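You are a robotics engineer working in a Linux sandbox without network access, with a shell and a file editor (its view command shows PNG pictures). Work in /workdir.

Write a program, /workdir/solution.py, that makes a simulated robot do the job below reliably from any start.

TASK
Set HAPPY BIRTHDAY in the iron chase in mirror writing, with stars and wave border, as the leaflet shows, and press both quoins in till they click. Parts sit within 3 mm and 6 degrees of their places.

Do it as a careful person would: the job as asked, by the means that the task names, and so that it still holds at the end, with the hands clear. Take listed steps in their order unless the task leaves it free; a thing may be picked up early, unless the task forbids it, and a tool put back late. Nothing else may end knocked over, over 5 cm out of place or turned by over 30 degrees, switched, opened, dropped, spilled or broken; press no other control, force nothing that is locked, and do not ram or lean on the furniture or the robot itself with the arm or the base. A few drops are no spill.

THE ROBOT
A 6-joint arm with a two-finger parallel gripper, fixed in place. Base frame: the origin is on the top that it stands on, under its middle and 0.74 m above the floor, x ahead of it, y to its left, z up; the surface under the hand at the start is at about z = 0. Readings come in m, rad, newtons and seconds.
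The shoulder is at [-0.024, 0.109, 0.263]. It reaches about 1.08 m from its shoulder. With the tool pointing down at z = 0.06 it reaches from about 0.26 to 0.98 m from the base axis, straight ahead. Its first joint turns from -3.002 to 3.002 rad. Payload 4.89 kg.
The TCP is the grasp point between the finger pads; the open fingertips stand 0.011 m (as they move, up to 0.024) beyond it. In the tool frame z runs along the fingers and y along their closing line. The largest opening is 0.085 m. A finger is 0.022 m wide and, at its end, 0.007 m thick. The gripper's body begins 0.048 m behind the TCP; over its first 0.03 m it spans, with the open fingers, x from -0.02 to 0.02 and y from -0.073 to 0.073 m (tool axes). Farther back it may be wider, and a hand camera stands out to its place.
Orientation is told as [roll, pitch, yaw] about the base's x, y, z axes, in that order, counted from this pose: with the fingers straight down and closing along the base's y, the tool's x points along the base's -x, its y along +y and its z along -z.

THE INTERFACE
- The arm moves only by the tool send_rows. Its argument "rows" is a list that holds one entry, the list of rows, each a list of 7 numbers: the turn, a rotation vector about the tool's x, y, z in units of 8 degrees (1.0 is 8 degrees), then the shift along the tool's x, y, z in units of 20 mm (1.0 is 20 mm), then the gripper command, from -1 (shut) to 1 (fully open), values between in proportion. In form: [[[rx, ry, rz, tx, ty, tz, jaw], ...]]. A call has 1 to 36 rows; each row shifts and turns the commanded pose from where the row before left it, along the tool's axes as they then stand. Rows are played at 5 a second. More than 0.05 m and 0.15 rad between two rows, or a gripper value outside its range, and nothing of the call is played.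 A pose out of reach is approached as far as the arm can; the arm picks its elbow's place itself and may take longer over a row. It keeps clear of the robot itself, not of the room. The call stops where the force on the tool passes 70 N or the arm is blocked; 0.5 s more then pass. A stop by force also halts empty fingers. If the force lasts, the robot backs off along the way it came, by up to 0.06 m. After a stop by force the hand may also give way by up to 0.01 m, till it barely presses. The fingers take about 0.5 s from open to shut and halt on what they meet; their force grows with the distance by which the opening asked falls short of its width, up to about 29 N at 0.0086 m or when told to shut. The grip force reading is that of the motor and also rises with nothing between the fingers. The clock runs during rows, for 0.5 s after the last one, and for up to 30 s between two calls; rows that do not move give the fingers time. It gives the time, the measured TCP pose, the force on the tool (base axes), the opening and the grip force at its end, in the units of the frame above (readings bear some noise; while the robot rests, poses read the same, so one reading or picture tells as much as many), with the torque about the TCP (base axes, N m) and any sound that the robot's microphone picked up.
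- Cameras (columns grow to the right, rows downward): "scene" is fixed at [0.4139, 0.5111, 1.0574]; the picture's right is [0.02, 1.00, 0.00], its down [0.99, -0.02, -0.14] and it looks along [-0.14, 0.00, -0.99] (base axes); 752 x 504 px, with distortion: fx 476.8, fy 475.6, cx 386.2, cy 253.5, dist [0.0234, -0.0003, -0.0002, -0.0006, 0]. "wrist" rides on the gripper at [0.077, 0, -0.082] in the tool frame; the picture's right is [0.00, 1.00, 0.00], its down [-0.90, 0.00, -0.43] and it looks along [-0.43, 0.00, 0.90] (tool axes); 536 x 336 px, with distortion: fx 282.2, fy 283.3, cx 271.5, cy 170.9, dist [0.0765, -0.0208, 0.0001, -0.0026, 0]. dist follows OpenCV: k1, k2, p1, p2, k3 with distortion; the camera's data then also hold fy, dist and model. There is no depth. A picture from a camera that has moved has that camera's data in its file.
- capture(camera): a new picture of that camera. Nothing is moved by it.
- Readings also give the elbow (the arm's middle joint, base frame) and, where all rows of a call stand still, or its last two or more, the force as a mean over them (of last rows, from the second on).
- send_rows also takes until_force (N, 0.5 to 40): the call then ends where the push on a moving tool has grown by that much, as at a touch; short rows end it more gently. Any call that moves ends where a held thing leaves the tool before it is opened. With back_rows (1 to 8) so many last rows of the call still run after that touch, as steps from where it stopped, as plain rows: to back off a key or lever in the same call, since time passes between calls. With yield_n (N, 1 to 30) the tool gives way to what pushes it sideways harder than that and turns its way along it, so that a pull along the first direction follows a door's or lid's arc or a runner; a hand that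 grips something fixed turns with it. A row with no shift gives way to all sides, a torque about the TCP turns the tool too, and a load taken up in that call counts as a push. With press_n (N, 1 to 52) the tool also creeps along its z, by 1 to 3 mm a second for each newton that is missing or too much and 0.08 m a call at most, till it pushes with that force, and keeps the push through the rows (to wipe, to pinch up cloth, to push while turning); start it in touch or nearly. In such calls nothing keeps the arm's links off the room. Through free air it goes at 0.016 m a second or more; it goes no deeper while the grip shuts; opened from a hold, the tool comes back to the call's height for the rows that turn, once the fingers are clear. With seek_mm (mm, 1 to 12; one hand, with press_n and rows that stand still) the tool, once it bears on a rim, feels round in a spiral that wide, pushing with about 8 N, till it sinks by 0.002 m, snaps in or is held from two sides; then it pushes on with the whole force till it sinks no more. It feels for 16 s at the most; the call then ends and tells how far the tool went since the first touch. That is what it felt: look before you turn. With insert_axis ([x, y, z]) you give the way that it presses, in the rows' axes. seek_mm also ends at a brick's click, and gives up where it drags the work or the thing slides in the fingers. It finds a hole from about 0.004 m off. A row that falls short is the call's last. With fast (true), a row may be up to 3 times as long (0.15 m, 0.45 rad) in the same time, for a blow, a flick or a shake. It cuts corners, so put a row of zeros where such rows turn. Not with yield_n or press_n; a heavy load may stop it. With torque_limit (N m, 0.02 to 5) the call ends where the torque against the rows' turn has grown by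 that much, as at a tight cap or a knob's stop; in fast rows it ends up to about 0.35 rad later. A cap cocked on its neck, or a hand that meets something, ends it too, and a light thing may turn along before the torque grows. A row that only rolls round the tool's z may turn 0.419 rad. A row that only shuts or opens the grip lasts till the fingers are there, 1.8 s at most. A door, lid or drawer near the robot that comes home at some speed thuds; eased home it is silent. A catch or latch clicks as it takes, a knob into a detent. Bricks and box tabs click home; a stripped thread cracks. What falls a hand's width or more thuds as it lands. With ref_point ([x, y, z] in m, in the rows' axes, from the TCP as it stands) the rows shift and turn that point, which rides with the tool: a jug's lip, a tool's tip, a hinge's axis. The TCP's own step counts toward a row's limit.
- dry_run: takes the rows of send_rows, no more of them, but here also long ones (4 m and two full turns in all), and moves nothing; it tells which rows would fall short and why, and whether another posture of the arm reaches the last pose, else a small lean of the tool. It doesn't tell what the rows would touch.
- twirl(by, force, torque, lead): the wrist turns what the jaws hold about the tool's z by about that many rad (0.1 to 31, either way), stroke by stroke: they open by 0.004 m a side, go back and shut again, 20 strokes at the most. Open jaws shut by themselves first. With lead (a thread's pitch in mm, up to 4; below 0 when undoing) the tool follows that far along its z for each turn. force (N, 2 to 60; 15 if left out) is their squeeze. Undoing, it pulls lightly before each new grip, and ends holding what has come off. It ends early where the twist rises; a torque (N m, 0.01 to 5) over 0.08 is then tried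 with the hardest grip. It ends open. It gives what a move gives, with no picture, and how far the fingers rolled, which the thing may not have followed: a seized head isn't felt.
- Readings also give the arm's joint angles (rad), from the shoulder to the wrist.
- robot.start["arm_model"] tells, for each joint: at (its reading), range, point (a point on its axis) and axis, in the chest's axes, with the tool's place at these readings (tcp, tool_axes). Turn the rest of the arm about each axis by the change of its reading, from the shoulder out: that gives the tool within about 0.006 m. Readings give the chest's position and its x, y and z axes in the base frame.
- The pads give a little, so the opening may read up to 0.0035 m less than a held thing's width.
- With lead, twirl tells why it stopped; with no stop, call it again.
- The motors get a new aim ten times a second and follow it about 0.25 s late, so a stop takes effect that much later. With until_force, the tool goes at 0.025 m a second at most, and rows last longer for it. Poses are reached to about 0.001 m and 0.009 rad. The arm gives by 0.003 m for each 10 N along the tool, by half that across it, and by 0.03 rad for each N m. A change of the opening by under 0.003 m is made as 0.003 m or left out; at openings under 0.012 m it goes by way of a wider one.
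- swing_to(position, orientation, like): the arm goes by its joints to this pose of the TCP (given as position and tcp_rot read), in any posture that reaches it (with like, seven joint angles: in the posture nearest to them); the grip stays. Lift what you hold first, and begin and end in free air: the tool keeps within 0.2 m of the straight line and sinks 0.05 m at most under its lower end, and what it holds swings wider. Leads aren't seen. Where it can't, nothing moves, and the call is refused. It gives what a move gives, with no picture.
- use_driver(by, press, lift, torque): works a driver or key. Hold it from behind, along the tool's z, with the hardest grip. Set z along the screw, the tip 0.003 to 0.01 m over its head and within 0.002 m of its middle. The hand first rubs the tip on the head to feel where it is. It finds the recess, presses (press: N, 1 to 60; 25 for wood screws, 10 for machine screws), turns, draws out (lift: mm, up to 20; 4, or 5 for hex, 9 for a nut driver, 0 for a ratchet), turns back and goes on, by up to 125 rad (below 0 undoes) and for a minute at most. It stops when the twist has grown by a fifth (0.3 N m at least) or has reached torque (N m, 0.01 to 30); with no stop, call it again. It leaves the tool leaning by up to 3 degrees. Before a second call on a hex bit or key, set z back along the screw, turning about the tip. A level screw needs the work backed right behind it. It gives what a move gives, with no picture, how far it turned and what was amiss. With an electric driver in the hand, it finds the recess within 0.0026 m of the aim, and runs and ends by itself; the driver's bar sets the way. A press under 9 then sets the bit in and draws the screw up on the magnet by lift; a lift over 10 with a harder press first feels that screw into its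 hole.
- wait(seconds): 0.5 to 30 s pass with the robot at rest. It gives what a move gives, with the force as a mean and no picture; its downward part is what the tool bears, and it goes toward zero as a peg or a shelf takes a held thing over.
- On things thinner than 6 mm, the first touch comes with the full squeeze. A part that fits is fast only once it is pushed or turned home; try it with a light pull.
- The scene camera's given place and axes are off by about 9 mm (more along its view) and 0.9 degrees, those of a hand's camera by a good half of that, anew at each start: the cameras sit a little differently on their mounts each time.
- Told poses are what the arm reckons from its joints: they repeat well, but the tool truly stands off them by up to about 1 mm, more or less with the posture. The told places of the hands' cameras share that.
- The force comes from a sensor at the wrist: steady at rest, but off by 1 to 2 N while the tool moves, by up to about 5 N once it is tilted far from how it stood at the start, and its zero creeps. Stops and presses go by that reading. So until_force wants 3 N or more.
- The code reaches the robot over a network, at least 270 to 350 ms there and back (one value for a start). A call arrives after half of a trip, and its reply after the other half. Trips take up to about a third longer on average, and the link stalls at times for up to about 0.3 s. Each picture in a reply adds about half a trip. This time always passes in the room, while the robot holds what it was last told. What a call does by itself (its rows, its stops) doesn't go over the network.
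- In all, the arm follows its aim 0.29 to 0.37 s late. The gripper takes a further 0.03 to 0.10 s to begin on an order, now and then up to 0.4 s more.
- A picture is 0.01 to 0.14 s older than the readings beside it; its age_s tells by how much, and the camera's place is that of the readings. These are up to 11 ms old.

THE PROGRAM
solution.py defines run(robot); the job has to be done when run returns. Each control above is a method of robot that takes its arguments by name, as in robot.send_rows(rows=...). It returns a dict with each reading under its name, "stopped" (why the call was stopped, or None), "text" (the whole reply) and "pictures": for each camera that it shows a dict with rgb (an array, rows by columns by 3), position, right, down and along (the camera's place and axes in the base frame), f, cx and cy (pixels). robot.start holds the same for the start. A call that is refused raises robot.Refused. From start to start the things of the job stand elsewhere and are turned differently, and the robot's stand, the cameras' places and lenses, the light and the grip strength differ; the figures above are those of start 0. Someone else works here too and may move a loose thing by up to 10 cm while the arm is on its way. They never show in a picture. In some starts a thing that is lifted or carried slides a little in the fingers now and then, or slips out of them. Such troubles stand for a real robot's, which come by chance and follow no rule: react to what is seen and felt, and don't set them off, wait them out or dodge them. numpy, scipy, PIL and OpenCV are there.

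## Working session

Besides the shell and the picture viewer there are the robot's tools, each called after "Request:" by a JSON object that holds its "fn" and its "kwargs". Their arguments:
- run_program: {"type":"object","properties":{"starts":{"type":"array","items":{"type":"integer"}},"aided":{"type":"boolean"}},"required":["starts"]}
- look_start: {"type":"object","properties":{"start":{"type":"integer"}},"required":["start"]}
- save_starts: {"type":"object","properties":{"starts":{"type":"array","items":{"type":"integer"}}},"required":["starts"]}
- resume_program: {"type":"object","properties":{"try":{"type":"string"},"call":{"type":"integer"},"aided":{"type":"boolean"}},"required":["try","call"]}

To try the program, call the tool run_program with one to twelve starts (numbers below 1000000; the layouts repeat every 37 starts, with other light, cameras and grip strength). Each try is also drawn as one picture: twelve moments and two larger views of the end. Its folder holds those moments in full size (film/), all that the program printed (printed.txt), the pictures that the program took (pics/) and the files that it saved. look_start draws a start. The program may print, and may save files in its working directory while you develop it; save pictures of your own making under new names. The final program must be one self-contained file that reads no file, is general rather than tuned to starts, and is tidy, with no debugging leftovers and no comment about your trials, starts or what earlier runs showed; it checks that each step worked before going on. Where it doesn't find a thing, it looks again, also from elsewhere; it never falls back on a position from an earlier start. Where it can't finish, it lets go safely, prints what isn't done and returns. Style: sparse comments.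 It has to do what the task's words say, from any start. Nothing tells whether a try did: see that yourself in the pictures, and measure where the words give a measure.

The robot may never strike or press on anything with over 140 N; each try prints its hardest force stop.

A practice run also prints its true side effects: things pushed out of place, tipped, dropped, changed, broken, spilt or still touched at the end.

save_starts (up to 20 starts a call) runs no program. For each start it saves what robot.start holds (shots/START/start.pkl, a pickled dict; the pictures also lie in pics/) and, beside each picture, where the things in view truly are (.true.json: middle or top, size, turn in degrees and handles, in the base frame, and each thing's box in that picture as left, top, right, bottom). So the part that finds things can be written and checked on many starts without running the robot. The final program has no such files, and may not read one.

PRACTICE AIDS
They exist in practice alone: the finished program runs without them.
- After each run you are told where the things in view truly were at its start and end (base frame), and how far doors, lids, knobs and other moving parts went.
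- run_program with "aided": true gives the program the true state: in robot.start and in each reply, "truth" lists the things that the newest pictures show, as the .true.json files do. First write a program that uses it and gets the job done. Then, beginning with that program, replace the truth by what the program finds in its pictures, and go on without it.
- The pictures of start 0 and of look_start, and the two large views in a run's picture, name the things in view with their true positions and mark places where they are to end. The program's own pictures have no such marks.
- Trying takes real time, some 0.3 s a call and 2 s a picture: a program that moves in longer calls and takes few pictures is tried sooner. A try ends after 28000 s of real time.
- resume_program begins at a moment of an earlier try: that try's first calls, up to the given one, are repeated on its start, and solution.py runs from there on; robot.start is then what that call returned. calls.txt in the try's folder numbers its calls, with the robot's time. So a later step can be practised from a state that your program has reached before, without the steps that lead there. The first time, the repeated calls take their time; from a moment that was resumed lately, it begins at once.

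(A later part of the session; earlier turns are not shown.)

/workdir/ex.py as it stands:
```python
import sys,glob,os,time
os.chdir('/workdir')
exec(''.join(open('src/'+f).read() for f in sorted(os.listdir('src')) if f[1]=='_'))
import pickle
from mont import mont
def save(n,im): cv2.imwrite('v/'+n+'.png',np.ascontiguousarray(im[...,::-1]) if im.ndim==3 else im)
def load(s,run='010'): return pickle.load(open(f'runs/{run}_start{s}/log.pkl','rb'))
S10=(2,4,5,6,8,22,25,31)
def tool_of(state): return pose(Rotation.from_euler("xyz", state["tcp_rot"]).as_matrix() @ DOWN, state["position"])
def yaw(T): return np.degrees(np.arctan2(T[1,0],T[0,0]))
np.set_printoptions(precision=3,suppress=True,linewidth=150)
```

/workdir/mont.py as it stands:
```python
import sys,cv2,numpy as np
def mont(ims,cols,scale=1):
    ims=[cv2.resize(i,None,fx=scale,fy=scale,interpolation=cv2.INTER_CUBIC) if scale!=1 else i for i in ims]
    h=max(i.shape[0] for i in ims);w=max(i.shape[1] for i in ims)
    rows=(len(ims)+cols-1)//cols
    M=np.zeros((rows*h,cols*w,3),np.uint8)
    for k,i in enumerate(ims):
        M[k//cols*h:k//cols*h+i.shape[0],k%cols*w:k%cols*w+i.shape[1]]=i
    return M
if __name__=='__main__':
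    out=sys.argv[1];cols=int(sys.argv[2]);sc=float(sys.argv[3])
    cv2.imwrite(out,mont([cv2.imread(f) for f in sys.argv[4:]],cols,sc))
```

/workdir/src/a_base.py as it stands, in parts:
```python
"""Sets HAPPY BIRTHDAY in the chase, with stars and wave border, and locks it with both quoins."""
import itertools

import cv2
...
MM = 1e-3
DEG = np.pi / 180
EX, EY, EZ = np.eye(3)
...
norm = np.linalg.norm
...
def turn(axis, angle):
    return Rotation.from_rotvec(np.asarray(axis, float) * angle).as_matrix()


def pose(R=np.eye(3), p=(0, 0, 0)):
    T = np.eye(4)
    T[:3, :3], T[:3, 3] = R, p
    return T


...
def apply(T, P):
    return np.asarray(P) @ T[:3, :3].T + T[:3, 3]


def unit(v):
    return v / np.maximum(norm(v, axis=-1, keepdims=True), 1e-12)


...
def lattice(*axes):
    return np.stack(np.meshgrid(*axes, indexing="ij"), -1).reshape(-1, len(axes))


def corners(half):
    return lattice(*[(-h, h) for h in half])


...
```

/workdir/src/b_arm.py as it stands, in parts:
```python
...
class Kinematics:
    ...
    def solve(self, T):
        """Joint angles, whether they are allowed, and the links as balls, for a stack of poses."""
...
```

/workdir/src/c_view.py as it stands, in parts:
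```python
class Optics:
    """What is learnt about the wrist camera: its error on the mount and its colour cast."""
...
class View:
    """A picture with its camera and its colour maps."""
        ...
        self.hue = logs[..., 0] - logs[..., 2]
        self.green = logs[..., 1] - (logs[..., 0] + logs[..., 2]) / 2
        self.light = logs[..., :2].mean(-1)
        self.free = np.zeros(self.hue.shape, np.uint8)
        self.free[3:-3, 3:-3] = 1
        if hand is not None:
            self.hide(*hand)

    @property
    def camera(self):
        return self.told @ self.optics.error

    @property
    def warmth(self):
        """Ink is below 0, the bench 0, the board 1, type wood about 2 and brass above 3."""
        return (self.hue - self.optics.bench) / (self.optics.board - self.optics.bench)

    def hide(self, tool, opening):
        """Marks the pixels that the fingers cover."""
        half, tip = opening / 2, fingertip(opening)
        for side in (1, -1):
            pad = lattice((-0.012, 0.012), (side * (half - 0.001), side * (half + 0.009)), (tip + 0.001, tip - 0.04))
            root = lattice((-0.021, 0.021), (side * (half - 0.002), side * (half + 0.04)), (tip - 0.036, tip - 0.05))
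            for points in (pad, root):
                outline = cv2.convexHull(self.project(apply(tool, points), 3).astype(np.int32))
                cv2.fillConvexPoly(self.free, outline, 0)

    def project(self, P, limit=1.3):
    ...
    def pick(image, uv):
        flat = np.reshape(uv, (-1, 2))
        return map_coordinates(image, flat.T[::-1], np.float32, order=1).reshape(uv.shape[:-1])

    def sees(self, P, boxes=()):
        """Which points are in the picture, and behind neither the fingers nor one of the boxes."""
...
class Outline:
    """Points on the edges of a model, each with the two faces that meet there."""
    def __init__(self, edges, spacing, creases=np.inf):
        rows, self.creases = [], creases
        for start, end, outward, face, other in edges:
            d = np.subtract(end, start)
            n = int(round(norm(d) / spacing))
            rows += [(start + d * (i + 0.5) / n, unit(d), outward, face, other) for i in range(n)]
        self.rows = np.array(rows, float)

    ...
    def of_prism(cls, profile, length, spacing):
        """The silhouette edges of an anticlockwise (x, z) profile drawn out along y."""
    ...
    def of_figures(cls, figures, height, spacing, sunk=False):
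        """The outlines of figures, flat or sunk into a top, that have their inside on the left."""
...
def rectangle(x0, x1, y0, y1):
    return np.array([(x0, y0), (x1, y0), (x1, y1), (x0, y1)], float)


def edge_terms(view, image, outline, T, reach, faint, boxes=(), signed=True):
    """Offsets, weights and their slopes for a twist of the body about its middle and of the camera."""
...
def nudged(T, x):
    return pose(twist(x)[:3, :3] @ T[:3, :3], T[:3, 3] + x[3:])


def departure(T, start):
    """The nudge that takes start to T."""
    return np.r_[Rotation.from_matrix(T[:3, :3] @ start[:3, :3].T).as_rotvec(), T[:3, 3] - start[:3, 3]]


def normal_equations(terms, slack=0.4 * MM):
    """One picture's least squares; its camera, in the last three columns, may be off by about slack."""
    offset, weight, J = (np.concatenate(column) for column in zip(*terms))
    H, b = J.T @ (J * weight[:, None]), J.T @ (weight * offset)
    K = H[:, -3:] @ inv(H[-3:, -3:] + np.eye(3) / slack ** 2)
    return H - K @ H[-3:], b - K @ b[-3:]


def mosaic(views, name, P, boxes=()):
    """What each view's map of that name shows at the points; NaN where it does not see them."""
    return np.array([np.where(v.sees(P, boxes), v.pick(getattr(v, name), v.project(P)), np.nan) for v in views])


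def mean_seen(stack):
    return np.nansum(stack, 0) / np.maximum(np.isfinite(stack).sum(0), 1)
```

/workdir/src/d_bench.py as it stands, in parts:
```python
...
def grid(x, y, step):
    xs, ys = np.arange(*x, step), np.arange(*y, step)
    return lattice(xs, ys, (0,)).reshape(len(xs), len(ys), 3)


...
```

View /workdir/v/a.png

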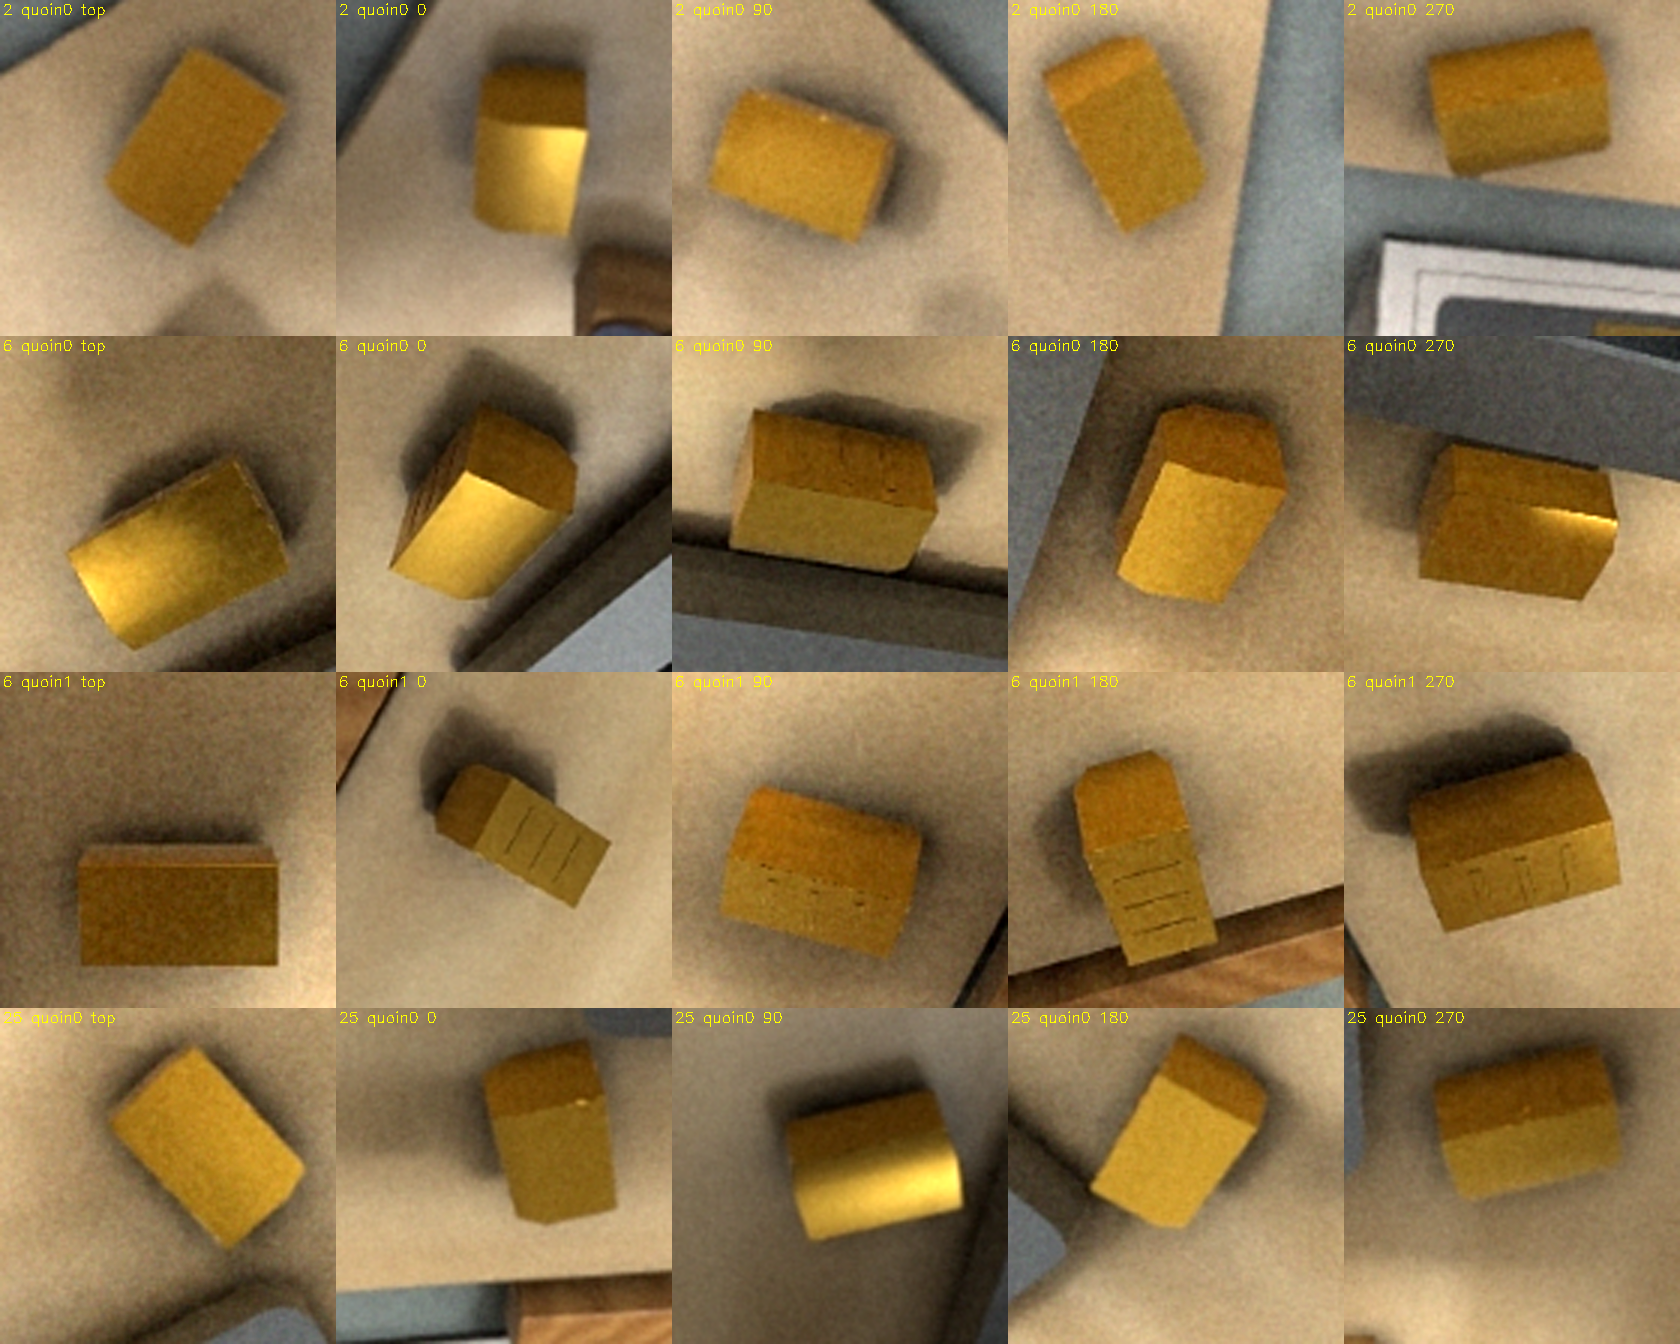

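```bash
cd /workdir; python3 - <<'E'
s=open('src/c_view.py').read()
s=s.replace('''    def hide(self, tool''','''    @property
    def ink(self):
        return -np.clip(self.warmth, -1.2, 1.8)

    @property
    def wood(self):
        return np.clip(self.warmth, 0.5, 2.6)

    def hide(self, tool''')
s=s.replace('''    @property
    def warmth(self):''','''    @cached_property
    def warmth(self):''').replace('''    @property
    def ink(self):''','''    @cached_property
    def ink(self):''').replace('''    @property
    def wood(self):''','''    @cached_property
    def wood(self):''')
s=s.replace('''            n = int(round(norm(d) / spacing))
''','''            n = round(norm(d) / spacing)
''')
open('src/c_view.py','w').write(s)
s=open('src/a_base.py').read()
s=s.replace("import itertools\n","from functools import cached_property\n")
open('src/a_base.py','w').write(s)
E
cat > src/e_parts.py <<'E'
# Width of each block (mm), then the figures of its mirrored face (0.1 mm); holes run clockwise.
FACES = {
    "*": (21, "0,85 -22,23 -89,21 -39,-20 -55,-85 0,-50 55,-85 39,-20 89,21 22,23"),
    "A": (18, "46,146 -46,146 -73,-146 -20,-146 -16,-104 16,-104 20,-146 73,-146", "0,75 12,-53 -12,-53"),
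    "B": (17, "67,146 -15,146 -48,130 -62,90 -60,45 -44,17 -62,-10 -68,-60 -60,-115 -25,-146 67,-146",
          "-8,38 -8,98 14,98 14,38", "-9,-96 -9,-14 15,-14 15,-96"),
    "D": (17, "68,146 -20,146 -52,130 -68,90 -68,-90 -52,-130 -20,-146 68,-146", "-13,-96 -13,96 13,96 13,-96"),
    "E": (15, "56,146 -54,146 -54,88 -2,88 -2,31 -51,31 -51,-25 -2,-25 -2,-92 -56,-92 -56,-146 56,-146"),
    "H": (18, "68,146 13,146 13,44 -13,44 -13,146 -68,146 -68,-146 -13,-146 -13,-20 13,-20 13,-146 68,-146"),
    "I": (12, "25,146 -25,146 -25,-146 25,-146"),
    "N": (18, "69,146 9,146 -8,60 -15,146 -69,146 -69,-146 -12,-146 7,-60 12,-146 69,-146"),
    "P": (19, "68,146 -15,146 -50,128 -67,85 -67,25 -50,-15 -18,-32 15,-32 15,-146 68,-146",
          "-11,23 -11,93 13,93 13,23"),
    "R": (20, "68,146 -20,146 -54,127 -68,85 -66,35 -47,6 -64,-25 -64,-146 -8,-146 -8,-20 11,-20 11,-146 68,-146",
          "-10,42 -10,92 9,92 9,42"),
    "S": (19, "0,150 -45,133 -66,95 -66,64 -14,64 -8,92 10,92 10,62 -55,-5 -68,-50 -62,-110 -35,-143 5,-150 "
              "48,-132 66,-90 66,-36 11,-36 8,-92 -14,-92 -12,-48 52,20 66,70 60,115 35,143"),
    "T": (15, "60,146 -60,146 -60,90 -26,90 -26,-146 26,-146 26,90 60,90"),
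    "Y": (20, "69,146 19,146 0,62 -19,146 -69,146 -24,-45 -24,-146 24,-146 24,-45 69,146")}
QUOIN_PROFILE = np.array([(-6, -11), (6, -11), (9, -3), (9, 11), (-9, 11), (-9, -3)]) * MM
RELIEF = 2 * MM


class Kind:
    """A sort of part, standing upright: x runs along its channel and y across it."""

    def __init__(self, name, size, faces=(), profile=None):
        self.name, self.half = name, np.array(size) * MM / 2
        x, y, z = self.half
        self.map = "wood" if profile is None else "green"
        if profile is None:
            profile = rectangle(-x, x, -z, z - RELIEF)
        self.outline = Outline.of_prism(profile, 2 * y, 0.002 if x < 0.05 else 0.003)
        figures = [np.array([p.split(",") for p in face.split()], float) * MM / 10 for face in faces]
        self.glyph = Outline.of_figures(figures, z, 0.0015) if figures else None
        if figures:
            self.face = grid((0.0008 - x, x - 0.0005), (0.001 - y, y - 0.0007), 0.0008)
            self.face += EZ * z - self.face.mean((0, 1))
            fine = np.zeros(np.array(self.face.shape[:2]) * 8, np.float32)
            spots = [((f - self.face[0, 0, :2]) / 0.0001 + 3.5)[:, ::-1].round().astype(np.int32) for f in figures]
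            cv2.fillPoly(fine, spots, 1)
            self.stamp = cv2.resize(cv2.GaussianBlur(fine, (0, 0), 6), self.face.shape[1::-1], interpolation=cv2.INTER_AREA)


TYPE = {name: Kind(name, (width, 34, 23), faces) for name, (width, *faces) in FACES.items()}
UNREAD = [Kind("?", (width, 34, 23)) for width in (12, 15, 18, 20.5)]
QUOIN = Kind("quoin", (18, 34, 22), profile=QUOIN_PROFILE)
WAVE = Kind("wave", (156, 17, 23))


class Part:
    """A part's pose, with the pictures that show it and how well they bear it out."""

    def __init__(self, kind, T, views=()):
        self.kind, self.pose, self.views = kind, T, list(views)
        self.edges = 0.0
        self.sure = False

    @property
    def place(self):
        return self.pose[:3, 3]

    @property
    def box(self):
        return self.pose, self.kind.half

    @property
    def upright(self):
        return self.pose[2, 2] > 0.7

    def fit(self, reaches, spread=(0.3, 0.3, 0.3, 0.01, 0.01, 0.01), boxes=()):
        start, stiffness = self.pose, 1 / np.square(spread)
        faint = 0.2 if self.kind.map == "wood" else 0.04
        for reach in reaches:
            H, b = np.diag(stiffness), -stiffness * departure(self.pose, start)
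            found = total = 0
            for view in self.views:
                terms = [edge_terms(view, getattr(view, self.kind.map), self.kind.outline, self.pose, reach, faint, boxes)]
                if self.kind.glyph:
                    offset, weight, J = terms[0]
                    terms = [(offset, 0.4 * weight, J),
                             edge_terms(view, view.ink, self.kind.glyph, self.pose, reach, 0.25, boxes)]
                dH, db = normal_equations(terms, 0.4 * MM if len(self.views) > 1 else 1e-6)
                H, b = H + dH[:6, :6], b + db[:6]
                found, total = found + terms[-1][1].sum(), total + len(terms[-1][1])
            self.pose = nudged(self.pose, np.linalg.solve(H, b))
            self.edges = found / max(total, 25)
        return self

    def likeness(self, views=None, boxes=()):
        """How well the face in the pictures matches this kind's."""
        P, scores = apply(self.pose, self.kind.face), [(0, 1e-6)]
        for view in views or self.views:
            ray = view.camera[:3, 3] - self.place
            facing, seen = unit(ray) @ self.pose[:3, 2], view.sees(P, boxes)
            if facing > 0.45 and seen.mean() > 0.7:
                pair = view.pick(view.ink, view.project(P))[seen], self.kind.stamp[seen]
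                scores.append((np.prod([unit(a - a.mean()) for a in pair], 0).sum(), (facing / (ray @ ray)) ** 2))
        return np.average([s for s, _ in scores], weights=[w for _, w in scores])

    def inked(self):
        """The share of ink on the top face, or None if no picture shows it."""
        x, y, z = self.kind.half
        P = apply(self.pose, lattice(np.linspace(-x, x, 12)[2:-2], np.linspace(-y, y, 14)[2:-2], (z - 0.001,)))
        shares = []
        for view in self.views:
            facing, seen = unit(view.camera[:3, 3] - self.place) @ self.pose[:3, 2], view.sees(P)
            if facing > 0.4 and seen.mean() > 0.7:
                shares.append(np.mean(view.pick(view.warmth, view.project(P))[seen] < 0.3))
        return np.mean(shares) if shares else None


def best_views(views, point, boxes, count=5):
    """Near views that show the point, from directions as different as can be."""
    around = point + corners((0.015, 0.015, 0.008))
    rays = {v: v.camera[:3, 3] - point for v in views if v.sees(around, boxes).sum() > 6}
    chosen = []
    while rays and len(chosen) < count:
        def worth(v):
            novelty = min([norm(unit(rays[v]) - unit(c.camera[:3, 3] - point)) for c in chosen] + [0.5])
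            return (novelty + 0.15) * unit(rays[v])[2] ** (1 if chosen else 3) / norm(rays[v]) ** 2
        chosen.append(max(rays, key=worth))
        del rays[chosen[-1]]
    return chosen


def read_face(views, point):
    """The block whose face, turned roughly upward, best matches the pictures near the point."""
    guesses = {}
    square = grid((-0.028, 0.0281), (-0.028, 0.0281), 0.0008)
    for view in views[:2]:
        for angle in np.arange(0, 360, 6) * DEG:
            R = turn(EZ, angle)
            P = square @ R.T + point + EZ * 0.0115
            image = view.pick(view.ink, view.project(P))
            for kind in TYPE.values():
                scores = cv2.matchTemplate(image, kind.stamp, cv2.TM_CCOEFF_NORMED)
                cell = np.unravel_index(scores.argmax(), scores.shape)
                if scores[cell] > guesses.get((kind, view), (0,))[0]:
                    guesses[kind, view] = scores[cell], kind, pose(R, P[cell] - R @ kind.face[0, 0])
    guesses = sorted(guesses.values(), key=lambda guess: -guess[0])[:4]
    parts = [Part(kind, T, views).fit((6, 5, 4, 3, 2, 2)) for _, kind, T in guesses]
    T = max(parts, key=Part.likeness).pose
    rivals = [Part(kind, T @ pose(turn(EZ, a)), views) for kind in TYPE.values() for a in (0, np.pi)]
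    rivals = [part.fit((3, 2, 2)) for part in sorted(rivals, key=Part.likeness)[-4:]]
    *others, best = sorted(rivals, key=Part.likeness)
    margin = best.likeness() - max(p.likeness() for p in others if not p.kind is best.kind is TYPE["I"])
    best.sure = best.likeness() > 0.8 and margin > 0.04
    return best


def resting(kind, R, point, level):
    return pose(R, (*point[:2], level + np.abs(R[2]) @ kind.half))


def read_shape(kinds, turns, views, point, heading, level):
    """Fits each kind in each of the turns to the silhouettes; the best come first."""
    parts = [Part(kind, resting(kind, turn(EZ, heading) @ R, point, level), views).fit((7, 6, 4, 3))
             for kind in kinds for R in turns]
    parts = [part.fit((3, 2, 2, 1.5)) for part in sorted(parts, key=lambda part: -part.edges)[:5]]
    return sorted(parts, key=lambda part: -part.edges)


def face_the_ink(part, axis):
    """Turns a wooden part about its long axis so that its top is the inked face."""
    options = []
    for quarter in range(4):
        T = part.pose @ pose(turn(axis, quarter * np.pi / 2))
        option = Part(part.kind, T, part.views)
        share = option.inked()
        options.append((0.08 - 0.03 * abs(T[2, 2]) - 0.01 * (quarter % 2) if share is None else share, share, option))
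    options.sort(key=lambda entry: -entry[0])
    _, share, best = options[0]
    best.sure = share is not None and share > 0.1 or options[1][1] is not None or options[1][2].pose[2, 2] < -0.7
    return best


E
cat > /tmp/a.py <<'E'
exec(open('/workdir/ex.py').read())
cal=pickle.load(open('cal10.pkl','rb'))
D=[]
for s in S10:
    st,_,log=load(s);o=Optics();o.error,o.bench,o.board,B,C=cal[s]
    for k in range(2):
        V=[View(p,o,(tool_of(a),a['opening'])) for t,a,p,_ in log if t.startswith(f'quoin{k}')]
        if len(V)<4:continue
        v=V[0];c=v.camera;p0=c[:3,3]+c[:3,2]*(c[2,3]-.02)/-c[2,2]
        P=grid((-.04,.04),(-.04,.04),.001)+p0;m=mean_seen(mosaic(V[:1],'green',P))>.2
        Q=P[m];w,E=np.linalg.eigh(np.cov(Q[:,:2].T));head=np.arctan2(E[1,1],E[0,1])+np.pi/2
        ps=read_shape([QUOIN],[turn(EY,a*np.pi/2) for a in range(4)],V,Q.mean(0),head,.009)
        print(s,k,[(round(p.edges,2),round(np.degrees(np.arccos(p.pose[2,2]))),round(p.place[2]*1e3,1)) for p in ps]);D.append(ps[0])
def score(x):
    t,m,zm,b,h,L=x
    K=Kind('q',(18,L,h),profile=np.array([(-b,-h/2),(b,-h/2),(m,zm),(t,h/2),(-t,h/2),(-m,zm)])*MM)
    return np.mean([Part(K,p.pose,p.views).fit((2,1.5,1.2)).edges for p in D])
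x=np.array([9,9,-3,6,22,34.]);best=score(x);print(best)
for st in(1,.5,.25):
  for rep in range(2):
    for i in range(6):
        for d in(st,-st):
            y=x.copy();y[i]+=d;sc=score(y)
            if sc>best:best,x=sc,y;break
  print(x,best)
E
python3 /tmp/a.py
```

```text
2 0 [(np.float64(0.35), 171, np.float64(18.9)), (np.float64(0.34), 86, np.float64(12.0)), (np.float64(0.33), 87, np.float64(13.5)), (np.float64(0.32), 7, np.float64(20.6))]
4 0 [(np.float64(0.43), 94, np.float64(16.5)), (np.float64(0.38), 11, np.float64(15.6)), (np.float64(0.37), 88, np.float64(16.4)), (np.float64(0.33), 166, np.float64(19.7))]
5 0 [(np.float64(0.36), 174, np.float64(19.9)), (np.float64(0.35), 2, np.float64(15.4)), (np.float64(0.34), 84, np.float64(14.8)), (np.float64(0.33), 93, np.float64(12.7))]
6 0 [(np.float64(0.44), 94, np.float64(16.3)), (np.float64(0.42), 3, np.float64(15.8)), (np.float64(0.34), 176, np.float64(19.0)), (np.float64(0.31), 86, np.float64(16.1))]
6 1 [(np.float64(0.37), 92, np.float64(20.0)), (np.float64(0.36), 0, np.float64(17.8)), (np.float64(0.34), 179, np.float64(20.4)), (np.float64(0.34), 95, np.float64(18.6))]
8 0 [(np.float64(0.44), 86, np.float64(16.2)), (np.float64(0.36), 1, np.float64(16.1)), (np.float64(0.35), 94, np.float64(16.2)), (np.float64(0.23), 180, np.float64(18.7))]
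25 0 [(np.float64(0.47), 86, np.float64(16.0)), (np.float64(0.42), 89, np.float64(15.9)), (np.float64(0.37), 3, np.float64(15.9)), (np.float64(0.35), 175, np.float64(18.9))]
31 0 [(np.float64(0.38), 87, np.float64(16.0)), (np.float64(0.37), 163, np.float64(17.5)), (np.float64(0.33), 94, np.float64(15.3)), (np.float64(0.29), 4, np.float64(14.9))]
0.4072571481688141
[ 8.  9. -1.  6. 21. 32.] 0.4797325637968274
[ 8.5  9.  -2.   5.5 20.5 32.5] 0.4997770337833545
[ 8.75  8.75 -2.    5.25 20.5  32.5 ] 0.5037161215730186
```

```bash
cd /workdir; ls; wc -l src/*.py; cat src/a_base.py src/b_arm.py
```

```text
board1.py
boards.pkl
cal0.pkl
cal10.pkl
dev.py
ex.py
exp_lib.py
fit1.py
glyph.pkl
mont.py
pics
runs
shots
solution.py
src
start0
stats.py
t_cal.py
t_glyph.py
v
   80 src/a_base.py
  226 src/b_arm.py
  192 src/c_view.py
  120 src/d_bench.py
  177 src/e_parts.py
   67 src/exp_data.py
   27 src/exp_dry.py
   33 src/exp_head.py
   59 src/exp_survey.py
  981 total
"""Sets HAPPY BIRTHDAY in the chase, with stars and wave border, and locks it with both quoins."""
from functools import cached_property

import cv2
import numpy as np
from scipy.ndimage import gaussian_filter1d, map_coordinates, minimum_filter1d
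from scipy.spatial.transform import Rotation

MM = 1e-3
DEG = np.pi / 180
EX, EY, EZ = np.eye(3)
DOWN = np.diag([-1.0, 1.0, -1.0])
inv = np.linalg.inv
norm = np.linalg.norm

BOARD_HALF = np.array([370, 145, 4.5]) * MM
CHASE_HALF = np.array([100.6, 84, 9.5]) * MM
LEAFLET_LEAN = 30 * DEG
TRAVEL_FLOOR = 0.05


class Trouble(Exception):
    """A step did not work out."""


def turn(axis, angle):
    return Rotation.from_rotvec(np.asarray(axis, float) * angle).as_matrix()


def pose(R=np.eye(3), p=(0, 0, 0)):
    T = np.eye(4)
    T[:3, :3], T[:3, 3] = R, p
    return T


def shifted(T, d):
    return pose(T[:3, :3], T[:3, 3] + d)


def twist(x):
    return pose(Rotation.from_rotvec(x[:3]).as_matrix(), x[3:])


def untwist(T):
    return np.r_[Rotation.from_matrix(T[:3, :3]).as_rotvec(), T[:3, 3]]


def apply(T, P):
    return np.asarray(P) @ T[:3, :3].T + T[:3, 3]


def unit(v):
    return v / np.maximum(norm(v, axis=-1, keepdims=True), 1e-12)


def align(a, b):
    """The least rotation that takes direction a to direction b."""
    axis = np.cross(a, b)
    return turn(unit(axis), np.arctan2(norm(axis), a @ b))


def lattice(*axes):
    return np.stack(np.meshgrid(*axes, indexing="ij"), -1).reshape(-1, len(axes))


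def corners(half):
    return lattice(*[(-h, h) for h in half])


def box(low, high, frame=np.eye(4)):
    """A box as the pose of its middle and its half sizes."""
    return frame @ pose(p=np.add(low, high) / 2), np.subtract(high, low) / 2


def box_distance(body, P):
    T, half = body
    d = np.abs((P - T[:3, 3]) @ T[:3, :3]) - half
    return norm(np.maximum(d, 0), axis=-1) + np.minimum(d.max(-1), 0)


def fingertip(opening):
    """How far the fingertips stand beyond the TCP."""
    return np.sqrt(0.0575 ** 2 - (opening / 2 - 0.0057) ** 2) - 0.033


def hand_balls(opening):
    """The hand as balls (x, y, z, radius) in the tool frame; the camera comes last."""
    y, z = opening / 2 / MM, fingertip(opening) / MM
    finger = np.vstack([
        lattice(np.linspace(-11, 11, 5), (y, y + 7), (z, z - 6), (0,)),
        lattice((-7.5, 0, 7.5), (y + 3.5,), z - np.array([4, 10, 16, 23, 30]), (3.7,)),
        lattice((-7, 7), (y + 9,), (z - 37,), (7,)),
        lattice((-12, 12), (y + 8,), (z - 46,), (8,)),
        lattice((-8, 8), (y + 25,), (z - 51,), (8,)),
        lattice((-6, 6), (y / 2 + 43,), (z / 2 - 61,), (9,)),
        lattice((-6, 6), (60,), (-73 - y / 3,), (10,)),
        lattice((-8, 8), (y / 2 + 14,), (z / 2 - 62,), (13,))])
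    body = np.vstack([
        lattice((0,), (-22, 0, 22), (-78,), (24,)),
        lattice((0,), (0,), (-115, -145, -175, -205), (43,)),
        lattice((-43,), (-7, 7), (-90, -108), (13,)),
        [(55, 0, -108, 12), (82, 0, -93, 25)]])
    return np.vstack([finger, finger * (1, -1, 1, 1), body]) * MM


class Kinematics:
    """Closed-form model of the arm in its elbow-up posture."""

    RADII = np.array([50] * 7 + [46] * 4 + [58] * 3 + [62] * 4) * MM

    def __init__(self, start):
        model = start["arm_model"]
        point, side = np.array(model["point"]), np.array(model["axis"][1])
        tool_z = np.array(model["tool_axes"])[2]
        self.origin = start["chest position"] + point[0]
        self.upper = norm(np.cross(point[3] - point[1], side))
        self.fore = norm(np.cross(point[4] - point[3], side))
        self.offset = (point[6] - point[0]) @ side
        self.neck = norm(np.cross(point[5] - point[6], tool_z))
        self.hand = (model["tcp"] - point[5]) @ tool_z
        self.limits = np.delete(model["range"], 2, 0) + [
            (0.1, -0.1), (0.1, -0.1), (0.25, -0.1), (0.1, -0.1), (3.4, -0.3), (0.06, -0.06)]

    def solve(self, T):
        """Joint angles, whether they are allowed, and the links as balls, for a stack of poses."""
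        z = T[:, :3, 2]
        wrist = T[:, :3, 3] - self.hand * z - self.origin
        reach = np.hypot(wrist[:, 0], wrist[:, 1])
        q1 = np.arctan2(wrist[:, 1], wrist[:, 0]) - np.arcsin(np.minimum(self.offset / reach, 1))
        ahead = np.c_[np.cos(q1), np.sin(q1), 0 * q1]
        side = np.cross(EZ, ahead)
        neck = unit(np.cross(side, z))
        knuckle = wrist + self.neck * neck - self.offset * side
        r, h = (knuckle * ahead).sum(1), knuckle[:, 2]
        bend = (r * r + h * h - self.upper ** 2 - self.fore ** 2) / (2 * self.upper * self.fore)
        q3 = np.arccos(np.clip(bend, -1, 1))
        q2 = np.arctan2(r, h) - np.arctan2(self.fore * np.sin(q3), self.upper + self.fore * np.cos(q3))
        q4 = q2 + q3 - np.arctan2(neck[:, 2], -(neck * ahead).sum(1))
        q5 = np.arccos(np.clip((side * z).sum(1), -1, 1))
        q6 = np.arctan2(-(T[:, :3, 1] * neck).sum(1), (T[:, :3, 0] * neck).sum(1))
        q = np.c_[q1, q2, q3, q4, q5, q6]
        allowed = ((q > self.limits[:, 0]) & (q < self.limits[:, 1])).all(1) & (r > 0.08)
        elbow = self.upper * (ahead * np.sin(q2)[:, None] + EZ * np.cos(q2)[:, None])
        links = [wrist, wrist - 0.02 * z, wrist + 0.05 * neck]
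        links += [knuckle + s * side for s in (self.offset, 0.09, 0.04, -0.01)]
        links += [knuckle + s * (elbow - knuckle) for s in (0.15, 0.35, 0.55, 0.75, 0.88, 1)]
        links += [elbow + 0.07 * side] + [s * elbow + 0.145 * side for s in (0.55, 0.7, 0.85, 1)]
        return q, allowed, np.stack(links, 1) + self.origin

    def with_last_joint(self, T, q6):
        now = self.solve(T)[0][:, 5]
        return T @ np.array([pose(turn(EZ, a)) for a in q6 - now])


class Arm:
    """Moves the hand, and keeps it and the links off the stand and the boxes in self.room."""

    STAND = [box((-0.13, -0.226, 0), (0.156, 0.116, 0.106)), box((-0.125, -0.217, 0), (-0.051, -0.143, 1))]

    def __init__(self, robot):
        self.robot, self.state = robot, robot.start
        self.model = Kinematics(robot.start)
        self.aim = self.tool
        self.jaw = self.opening
        self.load = np.zeros((0, 4))
        self.room = []

    @property
    def tool(self):
        return pose(Rotation.from_euler("xyz", self.state["tcp_rot"]).as_matrix() @ DOWN, self.state["position"])

    @property
    def opening(self):
        return self.state["opening"]

    def follow(self, path, jaw=None, **options):
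        """Plays the poses as rows; gives the reason for a stop, or None."""
        if jaw is not None:
            self.jaw = jaw
        command = float(np.clip(self.jaw / 0.0425 - 1, -1, 1))
        for i in range(0, len(path), 36):
            chain = [self.aim, *path[i:i + 36]]
            steps = [untwist(inv(a) @ b) for a, b in zip(chain, chain[1:])]
            rows = [[*map(float, s[:3] / (8 * DEG)), *map(float, s[3:] / 0.02), command] for s in steps]
            self.state = self.robot.send_rows(rows=[rows], **options)
            stopped = self.state["stopped"] or ("out of reach" if "out of reach" in self.state["text"] else None)
            if stopped and "row's line" in stopped:
                self.aim = self.nearest_on(chain)
            elif stopped or "press_n" in options:
                self.aim = self.tool
            else:
                self.aim = chain[-1]
            if stopped:
                return stopped
        return None

    def nearest_on(self, chain):
        here, spots = self.tool[:3, 3], []
        for a, b in zip(chain, chain[1:]):
            d = b[:3, 3] - a[:3, 3]
            spots.append(shifted(a, d * np.clip((here - a[:3, 3]) @ d / max(d @ d, 1e-12), 0, 1)))
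        return min(spots, key=lambda T: norm(T[:3, 3] - here))

    @staticmethod
    def line(start, end, step=0.03):
        spin = Rotation.from_matrix(start[:3, :3].T @ end[:3, :3]).as_rotvec()
        d = end[:3, 3] - start[:3, 3]
        n = int(max(norm(d) / step, norm(spin) / 0.13)) + 1
        return [pose(start[:3, :3] @ turn(spin, s), start[:3, 3] + d * s) for s in np.arange(1, n + 1) / n]

    def move(self, goal, step=0.03, jaw=None, **options):
        return self.follow(self.line(self.aim, goal, step), jaw, **options)

    def grip(self, opening):
        self.follow([self.aim] * 2, opening)

    def clearance(self, poses, opening, boxes=(), floor=0.0, load=None):
        """The least gap of hand, load and links to their surroundings for each pose; -1 out of reach."""
        poses = np.asarray(poses)
        _, allowed, links = self.model.solve(poses)
        balls = hand_balls(opening) if load is None else np.vstack([load, hand_balls(opening)])
        gap = np.full(len(poses), -1.0)
        if not allowed.any():
            return gap
        poses, links = poses[allowed], links[allowed]
        hand = balls[:, :3] @ poses[:, :3, :3].transpose(0, 2, 1) + poses[:, None, :3, 3]
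        P, radius = np.concatenate([hand, links], 1), np.r_[balls[:, 3], self.model.RADII]
        least = (P[..., 2] - radius).min(1) - floor
        low, high = P.min(0) - radius[:, None] - 0.03, P.max(0) + radius[:, None] + 0.03
        for T, half in [*self.STAND, *self.room, *boxes]:
            extent = np.abs(T[:3, :3]) @ half
            near = ((low < T[:3, 3] + extent) & (high > T[:3, 3] - extent)).all(1)
            if near.any():
                least = np.minimum(least, (box_distance((T, half), P[:, near]) - radius[near]).min(1))
        column = norm(P[..., :2] - self.model.origin[:2], axis=-1) - radius - 0.07
        own = norm(hand[:, -1:] - links[:, 4:], axis=-1) - balls[-1, 3] - self.model.RADII[4:]
        gap[allowed] = np.min([least, column[:, :len(balls) + 7].min(1), own.min(1)], 0)
        return gap

    def sweep(self, start, end):
        """A path round the base on which the last joint turns evenly and so stays in its range."""
        q6 = self.model.solve(np.array([start, end]))[0][:, 5]
        a, b = (T[:3, 3] - self.model.origin * (1, 1, 0) for T in (start, end))
        tilt = Rotation.from_matrix(align(start[:3, 2], end[:3, 2])).as_rotvec()
        n = int(max(norm(b - a) / 0.04, np.hypot(norm(tilt), q6[1] - q6[0]) / 0.13)) + 1
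        while True:
            s = np.arange(n + 1)[:, None] / n
            places = a + (b - a) * s
            places[:, :2] = unit(places[:, :2]) * (norm(a[:2]) * (1 - s) + norm(b[:2]) * s) + self.model.origin[:2]
            path = np.array([pose(turn(tilt, t) @ start[:3, :3], p) for t, p in zip(s, places)])
            path = self.model.with_last_joint(path, q6[0] + (q6[1] - q6[0]) * s[:, 0])
            steps = np.array([untwist(inv(p) @ q) for p, q in zip(path, path[1:])])
            excess = max(norm(steps[:, :3], axis=1).max() / 0.145, norm(steps[:, 3:], axis=1).max() / 0.045)
            if excess < 1 or n > 200:
                return list(path[1:])
            n = int(n * min(excess, 2)) + 1

    def detours(self, goal):
        """Lists of poses to pass on the way, the plainest first."""
        yield []
        for rise in (0.015, 0.04, 0.09):
            yield [shifted(T, EZ * rise) for T in (self.aim, goal)]
        chance = np.random.default_rng(0)
        for spread in np.linspace(0.03, 0.2, 150):
            stops = []
            for T in (self.aim, goal):
                upright = align(T[:3, 2], unit(T[:3, 2] - EZ * chance.uniform(0, 10 * spread)))
                offset = chance.uniform((-1, -1, 0), 1) * spread
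                stops.append(pose(upright @ T[:3, :3], T[:3, 3] + offset))
            yield stops

    def route(self, goal, boxes=()):
        opening = max(self.opening, self.jaw)

        def gaps(path):
            return self.clearance(path, opening, boxes, TRAVEL_FLOOR, self.load)

        ends = gaps([self.aim, goal])
        needed = min(0.008, ends[1] - 0.001)
        for stops in self.detours(goal):
            if stops and gaps(stops).min() < needed:
                continue
            stops = [self.aim, *stops, goal]
            path = [T for a, b in zip(stops, stops[1:]) for T in self.sweep(a, b)]
            gap = gaps(path)
            freed = np.argmax(gap >= needed)
            if (gap[freed:] >= needed).all() and (np.diff(np.r_[ends[0], gap[:freed]]) > -0.0005).all():
                return path
        raise Trouble("no free path")

    def travel(self, goal, boxes=(), jaw=None):
        if jaw is not None:
            self.jaw = jaw
        stopped = self.follow(self.route(goal, boxes))
        miss = untwist(inv(self.aim) @ self.tool)
        if stopped or norm(miss[3:]) > 0.006:
            self.aim = self.tool
            raise Trouble(stopped or "the arm fell short")
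        self.aim = self.aim @ twist(0.15 * miss)

    def effort(self, poses):
        """Roughly the seconds that it takes to get to each pose."""
        q = self.model.solve(np.array([self.aim, *poses]))[0]
        return (np.abs(q[1:] - q[0]) * (2, 1, 1, 1.2, 1.2, 1.4)).max(1)
```

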